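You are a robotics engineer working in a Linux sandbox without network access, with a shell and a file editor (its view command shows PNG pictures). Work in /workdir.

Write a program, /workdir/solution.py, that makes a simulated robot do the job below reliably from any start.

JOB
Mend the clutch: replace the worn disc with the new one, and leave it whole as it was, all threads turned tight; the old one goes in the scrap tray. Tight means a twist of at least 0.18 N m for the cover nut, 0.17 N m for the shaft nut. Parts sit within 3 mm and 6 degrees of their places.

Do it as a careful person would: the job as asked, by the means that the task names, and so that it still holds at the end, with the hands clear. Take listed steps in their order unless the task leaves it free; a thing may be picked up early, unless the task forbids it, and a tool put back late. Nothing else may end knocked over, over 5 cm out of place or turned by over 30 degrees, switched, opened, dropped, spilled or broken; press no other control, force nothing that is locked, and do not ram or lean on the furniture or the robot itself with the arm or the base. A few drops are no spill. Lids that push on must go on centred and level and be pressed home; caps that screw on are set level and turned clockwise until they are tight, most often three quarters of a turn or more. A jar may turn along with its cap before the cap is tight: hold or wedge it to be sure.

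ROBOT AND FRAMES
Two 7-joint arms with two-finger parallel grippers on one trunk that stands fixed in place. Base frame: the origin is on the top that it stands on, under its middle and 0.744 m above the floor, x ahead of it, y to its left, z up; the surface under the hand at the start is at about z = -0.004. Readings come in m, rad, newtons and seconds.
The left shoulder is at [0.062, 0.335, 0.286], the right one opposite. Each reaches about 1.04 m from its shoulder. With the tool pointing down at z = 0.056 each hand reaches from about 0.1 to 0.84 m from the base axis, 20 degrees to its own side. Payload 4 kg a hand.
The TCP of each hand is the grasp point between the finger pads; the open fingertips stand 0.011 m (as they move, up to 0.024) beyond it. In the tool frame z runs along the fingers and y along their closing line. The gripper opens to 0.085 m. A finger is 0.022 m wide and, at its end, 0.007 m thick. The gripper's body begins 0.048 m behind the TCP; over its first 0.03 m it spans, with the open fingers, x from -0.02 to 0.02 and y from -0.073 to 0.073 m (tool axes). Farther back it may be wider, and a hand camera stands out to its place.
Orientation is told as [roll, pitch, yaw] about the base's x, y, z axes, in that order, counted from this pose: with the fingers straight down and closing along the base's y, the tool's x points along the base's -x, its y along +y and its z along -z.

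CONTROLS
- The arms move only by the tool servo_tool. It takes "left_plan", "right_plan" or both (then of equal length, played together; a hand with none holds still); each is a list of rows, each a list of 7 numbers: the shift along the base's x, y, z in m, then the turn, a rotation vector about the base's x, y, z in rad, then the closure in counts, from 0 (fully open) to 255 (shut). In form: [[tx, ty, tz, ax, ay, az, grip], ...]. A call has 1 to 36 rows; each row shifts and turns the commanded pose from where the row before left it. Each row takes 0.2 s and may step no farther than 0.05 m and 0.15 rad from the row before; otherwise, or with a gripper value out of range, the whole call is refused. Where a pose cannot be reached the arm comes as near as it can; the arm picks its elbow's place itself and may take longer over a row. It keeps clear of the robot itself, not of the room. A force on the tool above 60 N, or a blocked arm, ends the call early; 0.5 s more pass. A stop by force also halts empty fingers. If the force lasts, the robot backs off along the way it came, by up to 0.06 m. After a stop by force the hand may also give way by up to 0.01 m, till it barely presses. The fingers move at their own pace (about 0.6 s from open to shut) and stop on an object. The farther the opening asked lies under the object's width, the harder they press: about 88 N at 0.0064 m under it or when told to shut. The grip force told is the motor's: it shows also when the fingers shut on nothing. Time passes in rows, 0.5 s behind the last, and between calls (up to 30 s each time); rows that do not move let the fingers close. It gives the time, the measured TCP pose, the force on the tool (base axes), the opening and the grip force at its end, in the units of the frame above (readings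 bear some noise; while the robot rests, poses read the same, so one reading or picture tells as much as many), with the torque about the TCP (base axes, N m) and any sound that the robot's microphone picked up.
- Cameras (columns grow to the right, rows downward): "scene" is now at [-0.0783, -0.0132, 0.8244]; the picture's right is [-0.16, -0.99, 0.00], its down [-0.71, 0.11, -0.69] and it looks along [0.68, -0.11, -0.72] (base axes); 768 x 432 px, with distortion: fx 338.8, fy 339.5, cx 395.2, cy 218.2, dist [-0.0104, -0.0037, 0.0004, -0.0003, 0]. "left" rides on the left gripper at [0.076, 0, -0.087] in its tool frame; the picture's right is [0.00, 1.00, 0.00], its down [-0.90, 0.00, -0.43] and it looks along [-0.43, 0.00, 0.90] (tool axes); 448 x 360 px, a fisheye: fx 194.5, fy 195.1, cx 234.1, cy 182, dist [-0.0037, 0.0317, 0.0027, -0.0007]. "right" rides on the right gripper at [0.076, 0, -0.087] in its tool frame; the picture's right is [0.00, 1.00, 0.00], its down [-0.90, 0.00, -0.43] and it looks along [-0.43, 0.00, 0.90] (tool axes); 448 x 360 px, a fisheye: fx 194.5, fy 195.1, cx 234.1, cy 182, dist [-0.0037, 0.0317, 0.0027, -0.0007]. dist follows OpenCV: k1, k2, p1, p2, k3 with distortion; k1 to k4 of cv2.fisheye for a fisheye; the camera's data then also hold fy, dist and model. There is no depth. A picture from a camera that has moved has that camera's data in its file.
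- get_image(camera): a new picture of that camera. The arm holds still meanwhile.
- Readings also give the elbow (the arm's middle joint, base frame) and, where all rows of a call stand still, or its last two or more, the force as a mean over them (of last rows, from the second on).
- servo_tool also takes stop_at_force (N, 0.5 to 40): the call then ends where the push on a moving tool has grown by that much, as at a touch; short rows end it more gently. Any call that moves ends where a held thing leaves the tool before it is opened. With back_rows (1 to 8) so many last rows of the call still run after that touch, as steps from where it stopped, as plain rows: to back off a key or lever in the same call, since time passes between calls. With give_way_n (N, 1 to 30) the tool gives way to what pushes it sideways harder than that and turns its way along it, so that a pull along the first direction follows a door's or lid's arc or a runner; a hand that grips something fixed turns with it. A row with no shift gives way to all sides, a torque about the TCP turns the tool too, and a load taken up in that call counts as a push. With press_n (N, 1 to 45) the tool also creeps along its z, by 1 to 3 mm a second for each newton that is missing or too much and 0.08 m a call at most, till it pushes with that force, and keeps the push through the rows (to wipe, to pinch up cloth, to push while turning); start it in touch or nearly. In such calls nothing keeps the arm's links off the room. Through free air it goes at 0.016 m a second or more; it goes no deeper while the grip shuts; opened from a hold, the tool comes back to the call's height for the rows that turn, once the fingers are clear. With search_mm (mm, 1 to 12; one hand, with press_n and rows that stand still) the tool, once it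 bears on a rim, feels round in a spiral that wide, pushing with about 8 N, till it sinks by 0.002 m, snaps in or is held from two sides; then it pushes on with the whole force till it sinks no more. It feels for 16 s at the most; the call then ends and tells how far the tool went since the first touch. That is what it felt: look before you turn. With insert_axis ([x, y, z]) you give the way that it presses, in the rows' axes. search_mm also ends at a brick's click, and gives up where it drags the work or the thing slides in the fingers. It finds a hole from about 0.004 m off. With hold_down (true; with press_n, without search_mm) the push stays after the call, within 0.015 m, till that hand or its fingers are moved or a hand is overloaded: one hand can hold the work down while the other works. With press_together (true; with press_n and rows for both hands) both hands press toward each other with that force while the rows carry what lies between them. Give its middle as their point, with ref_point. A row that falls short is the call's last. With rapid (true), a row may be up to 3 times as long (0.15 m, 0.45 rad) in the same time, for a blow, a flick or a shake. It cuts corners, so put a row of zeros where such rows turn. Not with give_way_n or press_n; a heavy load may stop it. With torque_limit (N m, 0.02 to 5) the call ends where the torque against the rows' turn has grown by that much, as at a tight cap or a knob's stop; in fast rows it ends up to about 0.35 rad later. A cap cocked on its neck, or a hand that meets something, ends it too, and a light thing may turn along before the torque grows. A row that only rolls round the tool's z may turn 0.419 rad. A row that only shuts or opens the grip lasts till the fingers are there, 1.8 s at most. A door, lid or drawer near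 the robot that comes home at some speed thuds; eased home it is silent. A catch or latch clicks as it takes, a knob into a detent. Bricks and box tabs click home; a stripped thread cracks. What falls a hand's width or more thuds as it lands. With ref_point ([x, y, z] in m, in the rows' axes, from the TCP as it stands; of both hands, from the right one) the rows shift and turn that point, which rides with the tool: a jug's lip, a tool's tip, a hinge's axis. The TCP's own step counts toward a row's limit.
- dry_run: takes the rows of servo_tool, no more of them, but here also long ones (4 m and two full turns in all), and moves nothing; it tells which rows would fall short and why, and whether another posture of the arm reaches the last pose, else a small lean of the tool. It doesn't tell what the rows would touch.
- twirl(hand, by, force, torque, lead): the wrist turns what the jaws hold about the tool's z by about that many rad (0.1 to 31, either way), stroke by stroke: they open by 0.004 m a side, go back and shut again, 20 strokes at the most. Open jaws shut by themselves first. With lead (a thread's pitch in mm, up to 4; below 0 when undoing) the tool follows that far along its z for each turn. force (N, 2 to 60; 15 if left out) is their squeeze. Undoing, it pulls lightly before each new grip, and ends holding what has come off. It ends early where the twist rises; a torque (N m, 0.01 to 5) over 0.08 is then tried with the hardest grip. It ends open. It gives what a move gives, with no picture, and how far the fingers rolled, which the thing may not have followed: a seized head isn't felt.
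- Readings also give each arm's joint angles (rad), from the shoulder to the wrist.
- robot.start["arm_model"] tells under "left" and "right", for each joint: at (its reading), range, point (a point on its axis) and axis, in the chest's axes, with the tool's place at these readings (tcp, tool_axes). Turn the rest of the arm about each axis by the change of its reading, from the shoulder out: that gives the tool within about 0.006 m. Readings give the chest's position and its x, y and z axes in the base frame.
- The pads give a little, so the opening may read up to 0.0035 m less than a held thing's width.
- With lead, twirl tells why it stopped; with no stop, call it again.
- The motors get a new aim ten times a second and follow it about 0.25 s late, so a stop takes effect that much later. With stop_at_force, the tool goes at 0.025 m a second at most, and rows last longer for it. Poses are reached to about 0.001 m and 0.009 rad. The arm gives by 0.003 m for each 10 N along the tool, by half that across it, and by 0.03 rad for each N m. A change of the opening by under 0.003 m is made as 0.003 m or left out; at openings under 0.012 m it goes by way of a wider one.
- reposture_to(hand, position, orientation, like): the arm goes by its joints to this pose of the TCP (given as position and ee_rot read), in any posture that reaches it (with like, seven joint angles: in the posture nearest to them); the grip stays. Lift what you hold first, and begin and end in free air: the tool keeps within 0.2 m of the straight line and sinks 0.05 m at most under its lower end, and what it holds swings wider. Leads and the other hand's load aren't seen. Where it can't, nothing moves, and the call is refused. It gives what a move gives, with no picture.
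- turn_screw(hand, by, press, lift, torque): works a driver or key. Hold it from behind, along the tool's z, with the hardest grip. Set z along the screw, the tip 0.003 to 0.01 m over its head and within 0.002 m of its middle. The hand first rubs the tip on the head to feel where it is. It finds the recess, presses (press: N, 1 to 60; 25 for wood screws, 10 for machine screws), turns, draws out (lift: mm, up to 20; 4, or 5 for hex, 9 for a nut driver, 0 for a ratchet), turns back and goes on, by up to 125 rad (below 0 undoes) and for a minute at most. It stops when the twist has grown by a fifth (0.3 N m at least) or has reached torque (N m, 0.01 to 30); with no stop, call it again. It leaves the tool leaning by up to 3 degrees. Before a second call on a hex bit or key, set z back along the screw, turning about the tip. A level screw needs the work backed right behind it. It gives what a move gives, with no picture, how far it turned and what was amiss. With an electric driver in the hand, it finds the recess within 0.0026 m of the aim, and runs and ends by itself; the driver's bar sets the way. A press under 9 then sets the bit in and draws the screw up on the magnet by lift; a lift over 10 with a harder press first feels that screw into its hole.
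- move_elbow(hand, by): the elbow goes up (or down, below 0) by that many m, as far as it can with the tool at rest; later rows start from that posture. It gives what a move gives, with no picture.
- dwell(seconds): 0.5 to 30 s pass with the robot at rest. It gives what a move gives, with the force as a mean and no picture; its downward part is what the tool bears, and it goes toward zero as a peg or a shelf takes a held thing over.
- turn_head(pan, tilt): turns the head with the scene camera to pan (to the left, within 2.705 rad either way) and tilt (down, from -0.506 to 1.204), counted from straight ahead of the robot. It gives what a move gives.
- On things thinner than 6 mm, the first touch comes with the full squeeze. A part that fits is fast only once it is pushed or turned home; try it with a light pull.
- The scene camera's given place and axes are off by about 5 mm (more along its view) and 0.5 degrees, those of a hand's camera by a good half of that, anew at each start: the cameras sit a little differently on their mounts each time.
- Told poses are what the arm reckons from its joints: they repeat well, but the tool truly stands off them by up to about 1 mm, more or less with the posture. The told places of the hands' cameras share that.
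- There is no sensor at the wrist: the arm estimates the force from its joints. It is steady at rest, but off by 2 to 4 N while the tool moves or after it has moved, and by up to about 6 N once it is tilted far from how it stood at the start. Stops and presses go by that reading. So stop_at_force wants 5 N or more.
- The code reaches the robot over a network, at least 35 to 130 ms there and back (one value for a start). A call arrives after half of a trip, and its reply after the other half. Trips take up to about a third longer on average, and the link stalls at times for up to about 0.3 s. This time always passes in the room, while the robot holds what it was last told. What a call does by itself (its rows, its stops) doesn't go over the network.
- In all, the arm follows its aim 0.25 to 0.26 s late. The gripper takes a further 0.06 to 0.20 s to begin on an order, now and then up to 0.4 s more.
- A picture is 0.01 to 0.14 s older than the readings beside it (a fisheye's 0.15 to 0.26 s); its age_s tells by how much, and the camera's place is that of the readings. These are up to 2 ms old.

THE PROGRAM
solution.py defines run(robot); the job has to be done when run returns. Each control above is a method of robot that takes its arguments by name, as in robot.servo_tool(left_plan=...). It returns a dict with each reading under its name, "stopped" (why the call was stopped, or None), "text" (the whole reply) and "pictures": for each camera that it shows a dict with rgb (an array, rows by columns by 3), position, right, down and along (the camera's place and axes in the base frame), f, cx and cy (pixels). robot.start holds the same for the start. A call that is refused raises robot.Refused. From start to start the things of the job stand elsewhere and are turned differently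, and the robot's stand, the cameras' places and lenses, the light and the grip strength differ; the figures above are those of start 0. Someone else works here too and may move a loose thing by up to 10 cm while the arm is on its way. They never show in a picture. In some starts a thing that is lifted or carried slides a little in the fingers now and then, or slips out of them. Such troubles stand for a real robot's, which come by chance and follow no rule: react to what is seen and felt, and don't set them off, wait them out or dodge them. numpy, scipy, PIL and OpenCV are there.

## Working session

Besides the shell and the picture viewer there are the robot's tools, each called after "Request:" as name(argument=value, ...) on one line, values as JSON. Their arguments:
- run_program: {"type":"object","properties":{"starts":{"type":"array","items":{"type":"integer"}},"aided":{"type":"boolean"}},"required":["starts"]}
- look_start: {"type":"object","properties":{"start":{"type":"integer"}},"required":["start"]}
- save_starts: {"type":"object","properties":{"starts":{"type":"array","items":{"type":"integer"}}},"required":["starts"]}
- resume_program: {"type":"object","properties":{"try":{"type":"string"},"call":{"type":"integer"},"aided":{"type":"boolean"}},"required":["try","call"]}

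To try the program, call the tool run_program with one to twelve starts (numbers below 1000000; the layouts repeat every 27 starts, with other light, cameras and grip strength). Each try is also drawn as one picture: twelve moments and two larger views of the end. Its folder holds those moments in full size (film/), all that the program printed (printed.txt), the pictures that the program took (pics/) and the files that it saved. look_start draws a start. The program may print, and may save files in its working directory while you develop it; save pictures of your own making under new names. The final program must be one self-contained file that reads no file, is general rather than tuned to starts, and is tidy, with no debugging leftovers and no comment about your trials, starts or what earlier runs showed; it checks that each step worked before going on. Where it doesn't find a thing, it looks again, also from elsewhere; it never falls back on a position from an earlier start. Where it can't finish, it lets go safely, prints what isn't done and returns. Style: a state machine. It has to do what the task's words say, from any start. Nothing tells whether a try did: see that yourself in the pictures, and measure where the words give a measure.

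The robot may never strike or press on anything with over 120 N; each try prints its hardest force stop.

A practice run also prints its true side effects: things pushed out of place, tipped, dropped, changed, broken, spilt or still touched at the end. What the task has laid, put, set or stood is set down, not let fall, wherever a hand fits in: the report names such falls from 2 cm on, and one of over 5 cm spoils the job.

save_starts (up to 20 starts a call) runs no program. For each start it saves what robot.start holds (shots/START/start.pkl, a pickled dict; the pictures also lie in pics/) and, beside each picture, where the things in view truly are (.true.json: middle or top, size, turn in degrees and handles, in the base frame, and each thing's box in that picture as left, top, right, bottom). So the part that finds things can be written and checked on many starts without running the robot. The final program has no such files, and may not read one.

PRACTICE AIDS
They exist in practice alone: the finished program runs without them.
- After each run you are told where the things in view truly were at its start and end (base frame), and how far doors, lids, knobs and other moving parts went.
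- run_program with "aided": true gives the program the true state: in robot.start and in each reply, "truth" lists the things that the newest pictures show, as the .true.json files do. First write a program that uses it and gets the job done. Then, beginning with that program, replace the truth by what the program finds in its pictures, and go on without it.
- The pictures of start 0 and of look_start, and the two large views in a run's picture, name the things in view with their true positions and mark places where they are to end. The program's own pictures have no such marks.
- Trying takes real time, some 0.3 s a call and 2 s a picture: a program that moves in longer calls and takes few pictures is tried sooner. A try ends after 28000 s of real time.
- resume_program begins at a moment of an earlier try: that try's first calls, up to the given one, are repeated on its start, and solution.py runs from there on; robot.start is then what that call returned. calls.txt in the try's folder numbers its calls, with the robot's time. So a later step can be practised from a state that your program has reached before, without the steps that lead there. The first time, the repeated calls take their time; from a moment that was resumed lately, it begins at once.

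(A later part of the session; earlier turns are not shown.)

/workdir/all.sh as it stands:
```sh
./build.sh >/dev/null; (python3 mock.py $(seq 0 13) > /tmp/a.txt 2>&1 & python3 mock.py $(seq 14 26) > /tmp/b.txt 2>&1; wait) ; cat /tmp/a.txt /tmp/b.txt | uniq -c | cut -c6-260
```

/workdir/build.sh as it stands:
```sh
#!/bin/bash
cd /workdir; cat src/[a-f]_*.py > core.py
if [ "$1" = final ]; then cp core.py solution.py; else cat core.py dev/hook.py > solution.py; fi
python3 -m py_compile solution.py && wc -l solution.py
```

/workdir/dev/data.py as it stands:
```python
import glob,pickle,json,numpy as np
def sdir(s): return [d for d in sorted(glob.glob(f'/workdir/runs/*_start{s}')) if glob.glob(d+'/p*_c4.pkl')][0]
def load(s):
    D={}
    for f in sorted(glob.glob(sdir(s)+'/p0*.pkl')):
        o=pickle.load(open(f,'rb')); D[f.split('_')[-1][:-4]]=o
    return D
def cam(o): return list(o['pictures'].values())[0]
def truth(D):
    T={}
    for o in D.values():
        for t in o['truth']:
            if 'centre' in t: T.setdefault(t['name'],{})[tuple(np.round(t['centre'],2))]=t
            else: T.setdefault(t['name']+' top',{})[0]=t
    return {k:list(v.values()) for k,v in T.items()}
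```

```bash
cd /workdir && sed -n 431,850p src/f_job.py
```

```text
        """Brings the open fingers around a part on the clutch."""
        arm = self.worker
        arm.open(part.width + (0.01 if part.pitch else 0.014))
        if apart(arm.pose, pose) > 0.002 or abs(arm.pose[2] - pose[2]) > 0.01:
            self.travel(arm, self.over_clutch(pose, part))
            if part.state != "askew":
                arm.line(changed(pose, part.height - part.floor + 0.005))
        return self.lower_to(pose)

    def lower_to(self, pose):
        """Lowers the open fingers to pose, or to just above what they meet. Returns the pose they get to."""
        arm = self.arm
        if arm.creep(pose[2]) and arm.pose[2] > pose[2] + 0.001:
            pose = changed(pose, arm.pose[2] + 0.0015 - pose[2])
            self.blocked.append(pose)
            arm.line(pose)
        return pose

    def withdraw(self):
        """Raises the hand from a part: over the clutch, clear of it."""
        arm = self.arm
        height = arm.pose[2] + 0.03
        if apart(arm.pose, self.axis) < 0.12:
            height = max(self.over_clutch(arm.pose, self.part)[2], arm.pose[2])
        arm.line(arm.drawn_in(changed(arm.pose, min(0.03, height - arm.pose[2]))), step=0.02)
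        arm.line(arm.drawn_in(changed(arm.pose, height - arm.pose[2])), step=0.02)

    def feel_height(self, expected):
        """The height of what is under the finger tips, by touch."""
        arm = self.worker
        tips = finger_tip(arm.reading("opening"))
        if not arm.creep(expected + tips - 0.013):
            raise Trouble("nothing is felt where it should be")
        height = arm.tcp[2] - tips
        arm.line(changed(arm.pose, 0.004))
        return height

    def roll_range(self, pose):
        """How far the hand can roll both ways at a nut."""
        pose = changed(pose, 0.01)
        return [self.room.as_far_as_free(self.worker, pose, rolled(pose, end))[5] for end in (-ROLL, ROLL)]

    def comes_free(self):
        """Whether the gripped nut follows a light pull. If it only stirs, the pull goes a little farther."""
        arm, start = self.worker, self.worker.tcp[2]
        pull = max(start + 0.003 - arm.aim[2], 0.0025)
        arm.nudge(pull)
        if 0.00025 < arm.tcp[2] - start < 0.002:
            arm.nudge(0.002)
            pull += 0.002
        if arm.tcp[2] - start > 0.0016:
            return True
        arm.nudge(-pull)
        return False

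    def unscrew(self, nut, pose):
        """Turns the gripped nut until it comes free, and ends holding it."""
        arm = self.worker
        low, high = self.roll_range(pose)
        for _ in range(int(1.5 * THREAD / (high - low)) + 1):
            arm.grip(nut.width, HARD)
            turn = high - arm.pose[5]
            rise = nut.pitch * turn / (2 * np.pi)
            arm.roll(turn, rise)
            pose[2] += rise
            nut.place[2] += rise
            before = arm.tcp[2]
            if self.comes_free():
                nut.place[2] += arm.tcp[2] - before
                return
            arm.open(nut.width + 0.009)
            arm.roll(low - high)
            arm.line(rolled(pose, low))
        raise Trouble("it does not come off")

    def stroke(self, nut, start, turn, squeeze):
        """Turns a nut clockwise once, the fingers slipping on it when it is tight. Returns the twist."""
        arm = self.worker
        if arm.opening < nut.width:
            arm.open(nut.width + 0.009)
        if abs(start[5] - arm.pose[5]) > 0.1:
            arm.roll(start[5] - arm.pose[5])
        arm.line(start)
        arm.grip(nut.width, squeeze)
        arm.roll(-turn, -nut.pitch * turn / (2 * np.pi))
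        loaded = arm.reading("torque")[2]
        arm.open(nut.width + 0.009)
        return loaded - arm.reading("torque")[2]

    def sink_into_place(self, part, pose):
        """Lowers the held part to its seat, or a nut to its thread, feeling for the way where it catches."""
        arm = self.worker
        for attempt in range(6):
            arm.creep(pose[2] - 0.006)
            left = arm.pose[2] - pose[2]
            if left < part.slack:
                return
            if part.ears and left < 0.02 and attempt % 2 == 0:
                self.wiggle()
            else:
                arm.feel_for_hole()
        raise Trouble("it does not go into place")

    def wiggle(self):
        """Turns the cover to and fro under a light push, until its ears drop over the studs."""
        arm = self.worker
        start, middle = arm.tcp[2], arm.pose[5]
        arm.nudge(-0.003)
        for turn in (0.012, -0.012, 0.025, -0.025, 0.04, -0.04, 0.055, -0.055, 0.0):
            arm.roll(middle + turn - arm.pose[5], step=0.008)
            if start - arm.tcp[2] > 0.0015:
                return

    def find_thread(self, nut, pose):
        """Turns a nut that rests on its stud, without letting go, until the thread holds it."""
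        arm = self.worker
        low, high = self.roll_range(pose)
        for attempt in range(5):
            arm.nudge(0.001)
            arm.roll(high - arm.pose[5])
            arm.creep(pose[2])
            if attempt % 2:
                arm.feel_for_hole()
            arm.nudge(-0.0015)
            arm.roll(low - arm.pose[5], -nut.pitch * (high - low) / (2 * np.pi))
            if not self.comes_free():
                return
        raise Trouble("the thread does not take")

    # ---- Steps with a part in the fingers.

    def centre_on(self, part, pose):
        """Grips across and then along: this centres a loose part, and tells where a fixed one is."""
        arm, pose = self.arm, pose.copy()
        opening = arm.opening
        for roll in (-np.pi / 2, 0.0):
            arm.open(opening)
            arm.line(changed(pose, roll=roll))
            arm.grip(part.width, FIRM)
            closing = arm.axes[:2, 1]
            pose[:2] += closing * ((arm.tcp - pose[:3])[:2] @ closing)
        part.place[:2] = pose[:2]
        return pose

    def take_hold(self, part, arm, tilt):
        """Notes how the gripped part sits in the fingers."""
        self.grasp, arm.load, part.state = (arm, tilt), part.width, "held"
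        self.offset = arm.axes.T @ (part.place - arm.tcp)
        self.marked = self.seen_in_hand(self.look(arm))
        if tilt:
            self.offset = self.marked * [1, 0, 1]

    def seen_in_hand(self, view):
        arm = self.arm
        return arm.axes.T @ (view.fit_circles(arm.tcp + arm.axes @ self.offset, self.part.circles, 0.008) - arm.tcp)

    def set_down(self, pose, slack):
        """Lowers the held part until it stands, lets go and draws back.

        An early touch means that something lies there, or, if it comes as early elsewhere,
        that the part has slid down in the fingers.
        """
        part, arm = self.part, self.arm
        arm.line(changed(pose, 0.028), step=0.012)
        if not arm.creep(pose[2] - 0.012, force=6):
            raise Trouble("nothing is felt under it")
        early = arm.pose[2] - pose[2]
        if early > slack and not any(abs(early - before) < 0.002 for before in self.early):
            self.early.append(early)
            raise Trouble("it touches down too early")
        part.place = self.on_bench(arm.tcp + arm.axes @ self.offset)
        arm.open(part.width + 0.014)
        part.state = "loose"
        self.withdraw()

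    # ---- Looking.

    def look(self, arm):
        view = arm.look()
        view.name_colours(self.green[arm.side])
        return view

    def tour(self, arm, stops):
        """Pictures from above the clutter at stops, which are mirrored for the right arm."""
        views = []
        for x, y in stops:
            self.fly(arm, arm.drawn_in(arm.facing([x, y * np.sign(arm.shoulder[1]), 0.38], 0.55)))
            views.append(arm.look())
        self.fly(arm, self.rest_pose(arm))
        return views

    def inspect(self, part, view):
        """Sees from close by where exactly a loose part is, and how it lies."""
        grid = level_grid(part.place, part.radius + 0.04, part.radius + 0.04, 0.002)
        too_far = 2.0 * (apart(grid, part.place) > 0.018)
        part.tipped = False
        place, score = match_rings([view], part.rings, grid, too_far)
        if part.troubled and part in self.cover_nuts and shows_sleeve(view, place, part) != part.on_its_head:
            part.note_turned_over()
            place, score = match_rings([view], part.rings, grid, too_far)
        place = view.fit_circles(place, part.circles, 0.005)
        if part.troubled and part.small and not (score > 0.62 and lies_flat(view, place, part)):
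            if part.on_its_head:
                part.note_turned_over()
            part.tipped = True
            place, score = match_rings([view], part.rings, grid, too_far)
        if score < (0.9 if part.tipped else 0.62):
            raise Missing("it is not where it was")
        part.place = place

    def likeness(self, part, views, grid):
        """How much the part seems to lie at each place of a grid where nothing else is known to be."""
        scores = []
        for lying in part.attitudes:
            bench = np.max([ring_scores([view], [("bench", 1.0, *lying.face)], grid) for view in views], axis=0)
            was_there = (ring_scores(self.views, lying.rings, grid) > 0.6) & (part is not self.new_disc)
            scores.append(ring_scores(views, lying.rings, grid) - np.maximum(bench - 0.6, 0)
                          - 0.5 * was_there - 0.1 * lying.tipped)
        taken = (self.room_around(part, grid) < 0.004) | (self.tray.gap(grid) < 0.008) & (part.colour == "red")
        hemmed_in = self.room.gap(grid + 0.03 * UP) < 0.005
        return np.max(scores, axis=0) - 2.0 * taken - 0.25 * hemmed_in

    def look_for(self, likeness, around):
        """The place of a thing near around, looked for from ever more sides."""
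        views, grid = [], level_grid(around, 0.6, 0.6, 0.003)
        for x, y in SEARCH:
            point = np.clip(around + (x, y, 0), [0.25, -0.8, -1], [0.9, 0.8, 1])
            arm = self.arm
            if not arm.load:
                if apart(point, arm.shoulder) > apart(point, self.other(arm).shoulder) + 0.15:
                    arm = self.use(self.other(arm))
                arm.open(FULL_OPEN)
            self.travel(arm, arm.viewpoint(point))
            views.append(self.look(arm))
            scores = likeness(views, grid) - 0.25 * apart(grid, around)
            scores -= sum(0.15 * (apart(grid, place) < 0.015) for place in self.mistaken)
            if len(views) > 1 and scores.max() > 1.12 - 0.07 * len(views):
                return grid.reshape(-1, 3)[scores.argmax()]
        raise Trouble("it is nowhere to be seen")

    # ---- Planning.

    def on_bench(self, point):
        return np.array([point[0], point[1], self.axis[2]])

    def columns(self, but=None, clutch=True):
        """The tall things that are not in the map."""
        z, columns = self.axis[2], []
        if clutch:
            shapes = [(self.axis, 0.03, NUT_TOP), (self.axis, 0.066, COVER_NUT_TOP)]
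            shapes += [(nut.home, 0.02, COVER_NUT_TOP) for nut in self.cover_nuts]
            columns += [(*place[:2], radius, z + top * self.size) for place, radius, top in shapes]
        for part in self.parts:
            place = part.place if part.state == "loose" else part.spot
            if part is not but and part.height > 0.03 and place is not None:
                columns.append((*place[:2], part.width / 2, z + part.height))
        return columns

    def best_pose(self, part, grasp, places, as_now=False):
        """For each place, the roomiest pose in which grasp holds the part there, and its cost.

        With as_now, the hand keeps its heading if it can.
        """
        arm, tilt = grasp
        places = np.asarray(places)
        poses = part.grasp(places[..., None, :], arm.azimuth(places)[..., None] + SWINGS * (tilt != 0), tilt)
        poses[..., 5] = np.clip(SWINGS, -1.3, 2.2) * (tilt == 0)
        trials = [poses] + [arm.drawn_in(changed(poses, rise)) for rise in (HOVER, 0.12, 0.18)]
        trials += [changed(poses, roll=-np.pi / 2)] * (tilt == 0)
        on_bench = bool(np.all(places[..., 2] < self.axis[2] + 0.02))
        room = self.room.clearance(arm, np.stack(trials), self.columns(but=part, clutch=on_bench)).min(0)
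        if on_bench and (part.ears or not part.flared):
            outermost = max(part.ears - 0.008, part.radius + 0.011) * unit(poses[..., 3] + poses[..., 5] + np.pi / 2)
            free = np.minimum(*(self.room_around(part, places[..., None, :] + way * outermost) for way in (-1, 1)))
            room = np.minimum(room, 2 * free - 0.03 if part.ears else free + 0.008)
        cost = np.maximum(GOOD_CLEARANCE - room, 0) ** 2 / GOOD_CLEARANCE
        cost = cost + 0.002 * (abs(SWINGS) + abs(tilt - part.tilt))
        for pose in self.blocked:
            cost = cost + 0.012 * ((apart(poses, pose) < 0.02) & (abs(poses - pose)[..., 3:] @ [1, 3, 1] < 0.6))
        if as_now:
            cost = cost + 0.05 * abs(poses - arm.pose)[..., 3:].sum(-1)
        best = cost.argmin(-1)[..., None]
        return np.take_along_axis(poses, best[..., None], -2)[..., 0, :], np.take_along_axis(cost, best, -1)[..., 0]

    def room_around(self, part, points):
        """How far it is from points on the bench, or in the tray, to anything but the part."""
        gaps = [self.room.free_radius(points), abs(self.tray.gap(points))]
        gaps += [box_gap(points, self.axis, self.stud_angle, half_sides) for half_sides in FOOTPRINT * self.size]
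        gaps += [apart(points, other.place) - other.radius
                 for other in self.parts if other is not part and other.state == "loose"]
        return np.min(gaps, axis=0)

    def gap_to_parts(self, part, spots):
        """The gap between the part at spots and the other parts, or the room that is kept for them."""
        gaps = [apart(spots, self.axis) - 0.1 * self.size]
        for other in self.parts:
            place = other.place if other.state == "loose" else other.spot
            if other is not part and place is not None:
                gaps.append(apart(spots, place) - other.extent)
        return np.min(gaps, axis=0) - part.extent

    def free_spots(self, part):
        """Places on the bare bench with room for the part and for fingers around it."""
        spots = level_grid([0.56, 0.0, self.axis[2]], 0.44, 0.8, 0.02).reshape(-1, 3)
        margin = 0.012 if part.flared else 0.026
        return spots[(self.room.free_radius(spots) > max(part.radius + 0.012, 0.045))
                     & (self.tray.gap(spots) > part.extent + margin) & (self.gap_to_parts(part, spots) > margin)]

    def spot_costs(self, part, grasp, spots):
        arm, tilt = grasp
        costs = np.full(len(spots), np.inf)
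        near = apart(spots, arm.shoulder) < REACH[1] - 0.012 + WRIST_TO_TCP * abs(np.sin(tilt))
        costs[near] = self.best_pose(part, grasp, spots[near])[1] if near.any() else []
        for pose in self.blocked:
            costs += 0.1 * (apart(spots, pose) < part.extent + 0.05)
        cramped = np.maximum(0.065 - self.room.free_radius(spots), 0)
        crowded = np.maximum(0.06 - self.gap_to_parts(part, spots), 0) * (not part.flared)
        hidden = np.maximum(0.06 - self.room.gap(np.linspace(spots, self.axis, 12) + 0.16 * UP).min(0), 0)
        return costs + 0.012 * apart(spots, self.axis) + 0.5 * cramped + 0.03 * crowded + 0.2 * hidden

    def parking_spot(self, part, grasp):
        spots = self.free_spots(part)
        shared = apart(spots, self.other(grasp[0]).shoulder) < 0.95      # kept free for handing over
        costs = self.spot_costs(part, grasp, spots) + 0.01 * shared * (grasp[0] is self.worker)
        if grasp != (self.worker, part.tilt):
            costs += np.minimum(self.spot_costs(part, (self.worker, part.tilt), spots), 2 * RELAY)
        if min(costs, default=np.inf) > TOO_COSTLY:
            raise Trouble("there is no room to put it down")
        return spots[costs.argmin()]

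    def grasp_for(self, part):
        """The best grasp to pick a part up with, given what is to be done with it."""
        costs, wanted = self.grasp_costs(part, part.place), self.agenda[0][1]
        if part.tipped or part.on_its_head or wanted == "loose":
            costs += [0.02 * (tilt != 0 and part.tipped) + 0.01 * (arm is not self.worker) for arm, tilt in self.grasps]
            cost, grasp = costs.min(), self.grasps[costs.argmin()]
        else:
            cost, grasp, _ = self.route(part, costs, wanted)
        if cost > TOO_COSTLY:
            raise Missing("it is out of reach")
        return grasp

    def grasp_costs(self, part, place):
        return np.array([self.best_pose(part, grasp, place)[1] for grasp in self.grasps])

    def only(self, grasp):
        return np.array([0.0 if other == grasp else np.inf for other in self.grasps])

    def route(self, part, starts, wanted):
        """How to get a part fitted or scrapped, given the cost of having it in each grasp.

        Returns the cost, the grasp, and the spot where it is to be put down for another grasp, if it is.
        """
        ends = self.grasp_costs(part, self.tray.middle) if wanted == "scrapped" else self.only((self.worker, part.tilt))
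        onward, spots = ends, self.free_spots(part)
        toll = RELAY * (1 if part.tilt else 3)
        if (starts + ends).min() > toll and len(spots):
            there = np.array([self.spot_costs(part, grasp, spots) for grasp in self.grasps])
            for _ in range(2):
                by_spot = there + (there + onward[:, None]).min(0) + toll
                onward = np.minimum(ends, by_spot.min(1))
        best = (starts + onward).argmin()
        spot = None if onward[best] == ends[best] else spots[by_spot[best].argmin()]
        return starts[best] + onward[best], self.grasps[best], spot

    # ---- Travelling.

    def other(self, arm):
        return self.arms[1 - self.arms.index(arm)]

    def use(self, arm):
        """Makes way for an arm."""
        if self.arm is not arm:
            self.rest(self.other(arm))
        self.arm = arm
        return arm

    @staticmethod
    def rest_pose(arm):
        aside = 0.53 * unit(1.15 * np.sign(arm.shoulder[1]))
        return arm.facing(arm.shoulder * [1, 1, 0] + aside + SAFE_HEIGHT * UP, 0.3)

    def rest(self, arm):
        if apart(arm.pose, self.rest_pose(arm)) > 0.02:
            self.travel(arm, self.rest_pose(arm))

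    @staticmethod
    def fly(arm, goal):
        """Moves above all clutter."""
        for leg in arm.legs(goal, max(arm.pose[2], goal[2])):
            arm.follow(leg)
        arm.raise_elbow()

    def travel(self, arm, goal):
        """Goes to a pose by the lowest way that keeps clear of things."""
        arm.raise_elbow()
        if arm.twisted:
            self.fly(arm, arm.drawn_in(changed(arm.pose, SAFE_HEIGHT - arm.pose[2])))
            arm.unfold(self.rest_pose(arm))
        load = None
        if arm.load:
            load = (self.part.extent, self.part.grasp(np.zeros(3), 0.0, self.grasp[1])[2])
        lowest, columns, ways = max(arm.pose[2], goal[2]), self.columns(but=self.part), []
        for height in np.arange(lowest, max(lowest, SAFE_HEIGHT) + 0.001, 0.025):
            legs = arm.legs(goal, height)
            room = self.room.clearance(arm, np.vstack(legs + [goal[None]]), columns, load)
            ways.append(((np.maximum(GOOD_CLEARANCE - room, 0) ** 2).sum() + 0.004 * height, room.min(), legs))
        _, room, legs = min(ways, key=lambda way: way[0])
        if room < -0.5:
            raise Trouble("there is no way for the arm")
        for leg in legs:
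            arm.follow(leg)
            arm.raise_elbow()


def run(robot):
    Job(robot).run()
```

```bash
cd /workdir && time bash all.sh 2>&1 | tail -60 | cut -c1-200; awk 'length>120{print FILENAME": "FNR}' src/*.py; python3 -m pyflakes core.py 2>&1 | head
```

```text
 1 0 right cpu 6 min 28 {} ['worn disR0.5@0.71,-0.15', 'worn disL0.4@0.77,0.14']
 1 1 right cpu 8 min 15 {'pick_up new disc': 14} ['worn disR0.5@0.82,-0.07']
 1 2 right cpu 15 min 10 {'pick_up new disc': 10} ['worn disR0.5@0.78,0.06', 'new discL0.8@0.85,0.21', 'new discL0.4@0.76,-0.10']
 1 3 right cpu 8 min 21 {} ['worn disR0.5@0.78,-0.08', 'new discL0.4@0.78,0.09']
 1 4 right cpu 5 min 20 {} ['worn disR0.5@0.85,-0.05']
 1 5 right cpu 16 min 32 {} ['worn disR0.5@0.85,-0.48', 'worn disR0.7@0.89,-0.09', 'new discL0.6@0.76,0.01']
 1 6 right cpu 8 min 31 {} ['worn disR0.5@0.77,-0.00', 'worn disL0.5@0.84,0.28']
 1 7 left cpu 3 min 39 {} ['worn disL0.5@0.20,-0.01']
 1 8 right cpu 10 min 32 {} ['worn disR0.5@0.79,-0.02', 'worn disL0.4@0.85,0.15']
 1 10 right cpu 10 min 28 {} ['worn disR0.5@0.79,-0.04', 'worn disL0.5@0.77,0.23', 'new discR0.7@0.81,-0.18']
 1 11 right cpu 9 min 26 {} ['worn disR0.5@0.80,0.01', 'new discL0.5@0.79,-0.12']
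 1 12 right cpu 14 min 17 {} ['worn disR0.5@0.80,-0.02', 'new discL0.3@0.78,0.12', 'new discR0.6@0.81,-0.14']
 1 13 right cpu 9 min 28 {} ['worn disR0.5@0.78,-0.10', 'new discL0.5@0.79,0.04']
 1 14 right cpu 8 min 42 {} ['worn disR0.5@0.79,-0.04', 'worn disL0.5@0.86,0.23']
 1 15 right cpu 8 min 11 {'pick_up new disc': 10} ['worn disR0.5@0.87,-0.06', 'new discL0.6@0.78,0.07']
 1 16 right cpu 14 min 35 {} ['worn disR0.5@0.87,-0.38', 'worn disR0.5@0.75,-0.08', 'worn disL0.4@0.85,0.13']
 1 17 right cpu 11 min 35 {} ['worn disR0.5@0.74,-0.06']
 1 18 right cpu 8 min 33 {} ['worn disR0.5@0.75,-0.12', 'new discL0.5@0.83,0.00']
 1 19 right cpu 10 min 35 {} ['worn disR0.5@0.82,-0.05', 'new discL0.4@0.75,0.12']
 1 20 right cpu 2 min 31 {} ['worn disR0.5@0.82,0.02']
 1 21 left cpu 7 min 50 {} ['worn disL0.5@0.16,-0.07']
 1 22 right cpu 2 min 42 {} ['worn disR0.5@0.78,0.08']
 1 23 right cpu 9 min 18 {} ['worn disR0.5@0.80,0.00', 'new discL0.3@0.76,0.14']
 1 24 right cpu 2 min 36 {} ['worn disR0.5@0.74,0.16']
 1 25 right cpu 3 min 44 {} ['worn disR0.5@0.17,0.07']
 1 26 right cpu 6 min 21 {} ['worn disR0.5@0.81,-0.00', 'worn disL0.5@0.83,0.15']
python3.13: No module named pyflakes
real	2m4.380s
user	3m26.595s
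sys	0m6.747s
```

```bash
cd /workdir && cat src/b_vision.py
```

```text
# ---------------------------------------------------------------------------------- pictures

BENCH_GRID = level_grid([0.5, 0.0, 0.0], 0.5, 0.8, 0.01)


class View:
    """One picture with its camera, and its colours told relative to the bench's green."""

    def __init__(self, picture):
        self.lens = picture
        self.mount(np.eye(3), np.zeros(6))
        rgb = picture["rgb"].astype(np.float32)
        self.sharp = np.log(cv2.GaussianBlur(rgb, (0, 0), 0.6) + 12)
        red, green, blue = np.moveaxis(np.log(cv2.GaussianBlur(rgb, (0, 0), 1.2) + 2), -1, 0)
        self.tone = np.dstack([red - green, blue - green, (red + green + blue) / 3])
        self.seen = np.ones(rgb.shape[:2], np.uint8)
        self.masks = {}

    def mount(self, tool, error):
        """Places the camera where it is told to be, but for a shift and a turn in the tool's axes."""
        told = np.array([self.lens["right"], self.lens["down"], self.lens["along"]], float)
        self.tool = tool
        self.origin = self.lens["position"] + tool @ error[:3]
        self.axes = told @ Rotation.from_rotvec(tool @ error[3:]).as_matrix().T

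    def project(self, points):
        x, y, z = np.moveaxis((points - self.origin) @ self.axes.T, -1, 0)
        lens, k = self.lens, self.lens["dist"]
        if lens["model"] == "fisheye":
            r = np.maximum(np.hypot(x, y), 1e-9)
            angle = np.minimum(np.arctan2(r, z), 1.6)
            gain = angle * np.polyval([*k[::-1], 1], angle ** 2) / r
        else:
            z = np.maximum(z, 0.5 * np.hypot(x, y) + 1e-9)
            gain = np.polyval([k[4], k[1], k[0], 1], (x * x + y * y) / (z * z)) / z
        return np.stack([lens["cx"] + lens["f"] * x * gain, lens["cy"] + lens["fy"] * y * gain], -1)

    def sample(self, image, points):
        """The image's values where the points appear; zero outside of it."""
        pixels = self.project(points).astype(np.float32).reshape(-1, points.shape[-2], 2)
        values = cv2.remap(image, pixels, None, cv2.INTER_LINEAR)
        return values.reshape(points.shape[:-1] + image.shape[2:])

    def hide_fingers(self, tcp, opening):
        """Leaves out what the camera's own gripper covers."""
        for side in (-1, 1):
            outline = [(opening / 2, finger_tip(opening)), (opening / 2 + 0.011, finger_tip(opening)),
                       (opening / 2 + 0.022, -0.015), (0.07, -0.055), (0.0, -0.055)]
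            corners = [(x, side * y, z) for x in (-0.014, 0.016) for y, z in outline]
            pixels = self.project(tcp + np.array(corners) @ self.tool.T).astype(np.int32)
            cv2.fillConvexPoly(self.seen, cv2.convexHull(pixels), 0)

    def name_colours(self, green):
        """Sorts the pixels by colour, given the tone that the bench has in this camera."""
        a, b, light = np.moveaxis(self.tone - green, -1, 0)
        lit = (self.tone[..., 2] > 2.6) & (self.seen > 0)
        bench = (a + b < 0.08) & (a + b > -0.3) & (abs(a - b) < 0.14) & (light > -1.5) & (light < 1.0)
        strength, hue = np.hypot(a - 0.09, b - 0.1), np.degrees(np.arctan2(b - 0.1, a - 0.09))
        amber = (strength > 0.2) & (hue > -105) & (hue < -32) & ~bench
        masks = {"bench": bench,
                 "surely bench": bench & (cv2.GaussianBlur((a + b - 0.035) * bench, (0, 0), 3) < 0),
                 "red": (strength > 0.3) & (hue > -32) & (hue < 35),
                 "amber": amber,
                 "yellow": amber & (hue < -55) & (light > -0.55),
                 "blue": (strength > 0.22) & (hue > 70) & (hue < 170),
                 "grey": (strength < 0.35) & ~bench,
                 "black": (strength < 0.35) & ~bench & (light < -0.3)}
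        self.masks = {name: (mask & lit).astype(np.float32) for name, mask in masks.items()}

    def share(self, colour, middle, half_side):
        """How much of a small level square has a colour."""
        return self.sample(self.masks[colour], level_grid(middle, half_side, half_side, 0.001)).mean()

    def bare_bench(self, tape):
        """The pixels that show the bench or the tape on it."""
        taped = np.zeros_like(self.seen)
        for point, pixel in zip(tape, self.project(tape).round().astype(int).tolist()):
            cv2.circle(taped, pixel, int(0.012 * self.lens["f"] / np.linalg.norm(point - self.origin)) + 4, 1, -1)
        taped &= cv2.dilate(self.masks["amber"], np.ones((5, 5))) > 0
        return taped | (self.masks["surely bench"] > 0)

    def edge_strength(self, centres, circles):
        """How well circles (radius, height) around each centre lie on edges of the picture."""
        outward = unit(np.linspace(0, 2 * np.pi, 36, endpoint=False))
        pixel = np.linalg.norm(centres.reshape(-1, 3)[0] - self.origin) / self.lens["f"]
        total = 0.0
        for radius, height in circles:
            inner, outer = (self.sample(self.sharp, centres[..., None, :] + height * UP + r * outward)
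                            for r in (radius - 0.8 * pixel, radius + 0.8 * pixel))
            step = np.linalg.norm(outer - inner, axis=-1)
            total = total + (step / (step + 0.5)).mean(-1)
        return total / len(circles)

    def fit_circles(self, guess, circles, reach):
        """The centre within reach of guess, and as high, where the circles fit best."""
        for half, step in ((reach, 0.0008), (0.001, 0.0001)):
            centres = level_grid(guess, half, half, step).reshape(-1, 3)
            guess = centres[self.edge_strength(centres, circles).argmax()]
        return guess


def bench_tone(views):
    """The tone of the bench in one camera: the greenest of the colours that cover much of it."""
    tones = np.concatenate([view.sample(view.tone, BENCH_GRID).reshape(-1, 3) for view in views])
    tones = tones[tones[:, 2] > 3.4]
    counts, edges, _ = np.histogram2d(*tones[:, :2].T, bins=60, range=[(-0.6, 0.3)] * 2)
    counts = ndimage.gaussian_filter(counts, 1)
    peaks = np.argwhere((counts == ndimage.maximum_filter(counts, 5)) & (counts > 0.2 * counts.max()))
    tone = edges[peaks[peaks.sum(1).argmin()]] + (edges[1] - edges[0]) / 2
    for _ in range(3):
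        green = np.median(tones[apart(tones, tone) < 0.04], axis=0)
        tone = green[:2]
    return green


def ring_scores(views, rings, grid):
    """How well a pattern shows at each point of a level grid, in the two best views.

    The pattern is a list of rings (colour, weight, inner radius, outer radius, height).
    """
    step = apart(grid[0, 0], grid[0, 1])
    scores = np.zeros((len(views),) + grid.shape[:2], np.float32)
    for colour, weight, inner, outer, height in rings:
        radii = apart(level_grid(np.zeros(3), outer, outer, step), np.zeros(3))
        kernel = ((radii >= inner) & (radii <= outer)).astype(np.float32)
        for score, view in zip(scores, views):
            shown = view.sample(view.masks[colour], grid + height * UP)
            score += weight * cv2.filter2D(shown, -1, kernel / kernel.sum(), borderType=cv2.BORDER_CONSTANT)
    return np.sort(scores, axis=0)[-2:].mean(0)


def match_rings(views, rings, grid, handicap=0.0):
    """Where on the grid a pattern shows best: (place, score)."""
    scores = ring_scores(views, rings, grid) - handicap
    return grid.reshape(-1, 3)[scores.argmax()], float(scores.max())


CLUTCH_RINGS = [("red", 0.7, 0.003, 0.012, 0.136), ("red", -1.0, 0.022, 0.04, 0.136),
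                ("grey", 0.3, 0.03, 0.055, 0.06), ("amber", -0.5, 0.0, 0.045, 0.1),
                ("bench", -0.5, 0.0, 0.05, 0.06), ("bench", 0.3, 0.11, 0.14, 0.0)]
SHAFT_NUT_FACE, COVER_NUT_FACE = [(0.0153, 0.0), (0.0042, 0.0)], [(0.0124, 0.0), (0.003, 0.0)]
TRAY_RINGS = [("red", 1.0, 0.0, 0.066, 0.01), ("red", -1.0, 0.105, 0.125, 0.01)]


@dataclass
class Tray:
    """The scrap tray: a red square."""

    middle: np.ndarray
    side: float = 0.15
    yaw: float = 0.0

    def gap(self, points):
        return box_gap(points, self.middle, self.yaw, self.side / 2)


def tray_likeness(views, grid):
    return ring_scores(views, TRAY_RINGS, grid)


def fit_tray(view, guess, sides):
    """The tray near guess, if it shows. What is hidden counts neither way."""
    evidence, step = view.masks["red"] - view.masks["bench"], 0.002
    square = level_grid(np.zeros(3), 0.21, 0.21, step)
    area, tray = 0.0, Tray(guess)
    for yaw in np.radians(np.arange(0, 90, 5)):
        grid = square @ Rotation.from_rotvec(yaw * UP).as_matrix().T + guess
        shown = view.sample(evidence, grid + 0.014 * UP)
        for side in sides:
            cells = int(side / step) | 1
            sums = cv2.boxFilter(shown, -1, (cells, cells), normalize=False, borderType=cv2.BORDER_CONSTANT)
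            if sums.max() > area:
                area, tray = sums.max(), Tray(grid.reshape(-1, 3)[sums.argmax()], side, yaw)
    return tray if area * step ** 2 > 0.12 * tray.side ** 2 else None


def lies_in_tray(view, disc):
    """Whether there is red and no bench all around a disc."""
    around = disc.place + 0.01 * UP + (disc.radius + 0.009) * unit(np.radians(np.arange(0, 360, 5)))
    return view.sample(view.masks["red"], around).mean() > 0.4 and view.sample(view.masks["bench"], around).mean() < 0.1


def lies_flat(view, place, part):
    """Whether a small part at place lies on a face: one sees through a thin ring, and others look round."""
    if part.bore > 0.7 * part.radius:
        return view.share(part.colour, place + 0.5 * part.height * UP, 0.003) < 0.5
    return view.edge_strength(place[None], part.circles)[0] > 0.43


def shows_sleeve(view, place, nut):
    """Whether the brass sleeve of the cover nut at place points up."""
    return view.share("amber", place + 0.8 * nut.height * UP, 0.006) > 0.25


def find_studs(views, axis):
    """The two cover nuts' tops, as first guesses, from views of the clutch around the shaft nut's top."""
    spokes = np.arange(0.88, 1.08, 0.01)[:, None, None] * unit(np.radians(np.arange(0, 180, 1.0)))
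    sizes = np.linalg.norm(spokes, axis=-1, keepdims=True)
    pairs = axis + sizes * (COVER_NUT_TOP - NUT_TOP) * UP + STUD_RADIUS * np.stack([spokes, -spokes])
    score = sum(view.edge_strength(pairs, COVER_NUT_FACE) for view in views).sum(0)
    return pairs.reshape(2, -1, 3)[:, score.argmax()]


def adjust(views, points, faces, reach):
    """Fits points (tops of round faces) and the camera's error to views from one hand's camera.

    Returns the points, the error, and by how many pixels the middling sighting is still off.
    """
    pixels = np.array([[view.project(view.fit_circles(point, face, reach)) for point, face in zip(points, faces)]
                       for view in views])

    def misfit(unknowns):
        for view in views:
            view.mount(view.tool, unknowns[:6])
        off = np.array([view.project(unknowns[6:].reshape(-1, 3)) for view in views]) - pixels
        return np.concatenate([off.ravel() / 0.4, unknowns[:3] / 0.004, unknowns[3:6] / 0.007])

    fit = least_squares(misfit, np.concatenate([np.zeros(6), np.ravel(points)]), loss="soft_l1", x_scale=0.001)
    return fit.x[6:].reshape(-1, 3), fit.x[:6], 0.4 * np.median(abs(misfit(fit.x)[:-6]))


def find_ears(view, place, cover):
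    """The level direction in which the ears of the cover at place point."""
    angles = np.radians(np.arange(0, 180, 1.0))
    radii = np.linspace(cover.skirt + 0.005, cover.ears - 0.003, 6)
    points = place + SKIRT * UP + np.concatenate([radii, -radii])[:, None] * unit(angles)[:, None]
    return angles[ndimage.gaussian_filter1d(view.sample(view.masks["grey"], points).mean(1), 4, mode="wrap").argmax()]


def find_ear_holes(view, place, angle, size):
    """The direction of the line through the holes in the cover's ears, which is near angle."""
    a, b = (view.fit_circles(place + SKIRT * UP + way * STUD_RADIUS * size * unit(angle), [(0.0038 * size, 0.0)], 0.006)
            for way in (-1, 1))
    return angle + np.arcsin(np.cross(unit(angle), b - a)[2] / apart(a, b))
```

```bash
cd /workdir && python3 mock.py 9 2>&1 | tail -3 | cut -c1-200; echo ---F; F=1 python3 mock.py 0 3 7 21 2>&1 | tail -12 | cut -c1-200; echo ---T; T=spring python3 mock.py 0 3 7 21 2>&1 | tail -12 | cut -c1-200
```

```text
---F
0 right cpu 15 min 28 {} ['worn disR0.5@0.71,-0.15', 'worn disL0.4@0.77,0.14', 'cover nuL0.0@0.76,0.28', 'cover nuL0.3@0.72,-0.12']
3 right cpu 26 min 21 {} ['worn disR0.5@0.78,-0.08', 'new discL0.4@0.78,0.09', 'cover nuL0.0@0.76,0.32', 'cover nuL0.2@0.78,0.08', 'cover nuR0.5@0.75,-0.44']
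7 left cpu 12 min 39 {} ['worn disL0.5@0.20,-0.01', 'cover nuR0.0@0.24,0.34', 'cover nuR0.2@0.32,0.38']
21 left cpu 7 min 42 {} ['worn disL0.5@0.16,-0.07', 'cover nuR0.0@0.20,0.12']
---T
0 right cpu 7 min 28 {} ['worn disR0.5@0.71,-0.15', 'worn disL0.4@0.77,0.14', 'springR0.0@0.74,-0.16', 'springR1.2@0.73,-0.63']
3 right cpu 9 min 21 {} ['worn disR0.5@0.78,-0.08', 'new discL0.4@0.78,0.09', 'springR0.0@0.60,-0.60', 'springR1.2@0.89,-0.29']
7 left cpu 3 min 39 {} ['worn disL0.5@0.20,-0.01', 'springL0.0@0.20,-0.26', 'springL1.2@0.18,-0.25']
21 left cpu 8 min 50 {} ['worn disL0.5@0.16,-0.07', 'springL0.0@0.18,0.56', 'springL1.2@0.39,0.75']
```

```bash
cd /workdir && ./build.sh final && cmp solution.py core.py && grep -n "open(\"\|pickle\|_RESUME\|hook" solution.py; tail -4 solution.py; rm -rf src_034; cp -r src src_034; cat tw2.py
```

```text
1619 solution.py


def run(robot):
    Job(robot).run()
import sys,re,glob
import numpy as np
for d in sorted(glob.glob('runs/%s_*'%sys.argv[1])):
    s=open(d+'/log.txt').read(); r=[]
    for b in s.split('== ')[1:]:
        if b.startswith('tighten'):
            t=[float(x) for x in re.findall(r'stroke (\S+)',b)]; g=[int(x) for x in re.findall(r' g(\d+)',b)]
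            r.append('n%d %.2f(min %.2f) g%d p%s'%(len(t),np.mean(t[-5:]),min(t[-5:]),max(g),re.findall(r'feel_height \[(\S+)\]',b)[-1]))
    print(d[9:],' | '.join(r))
```

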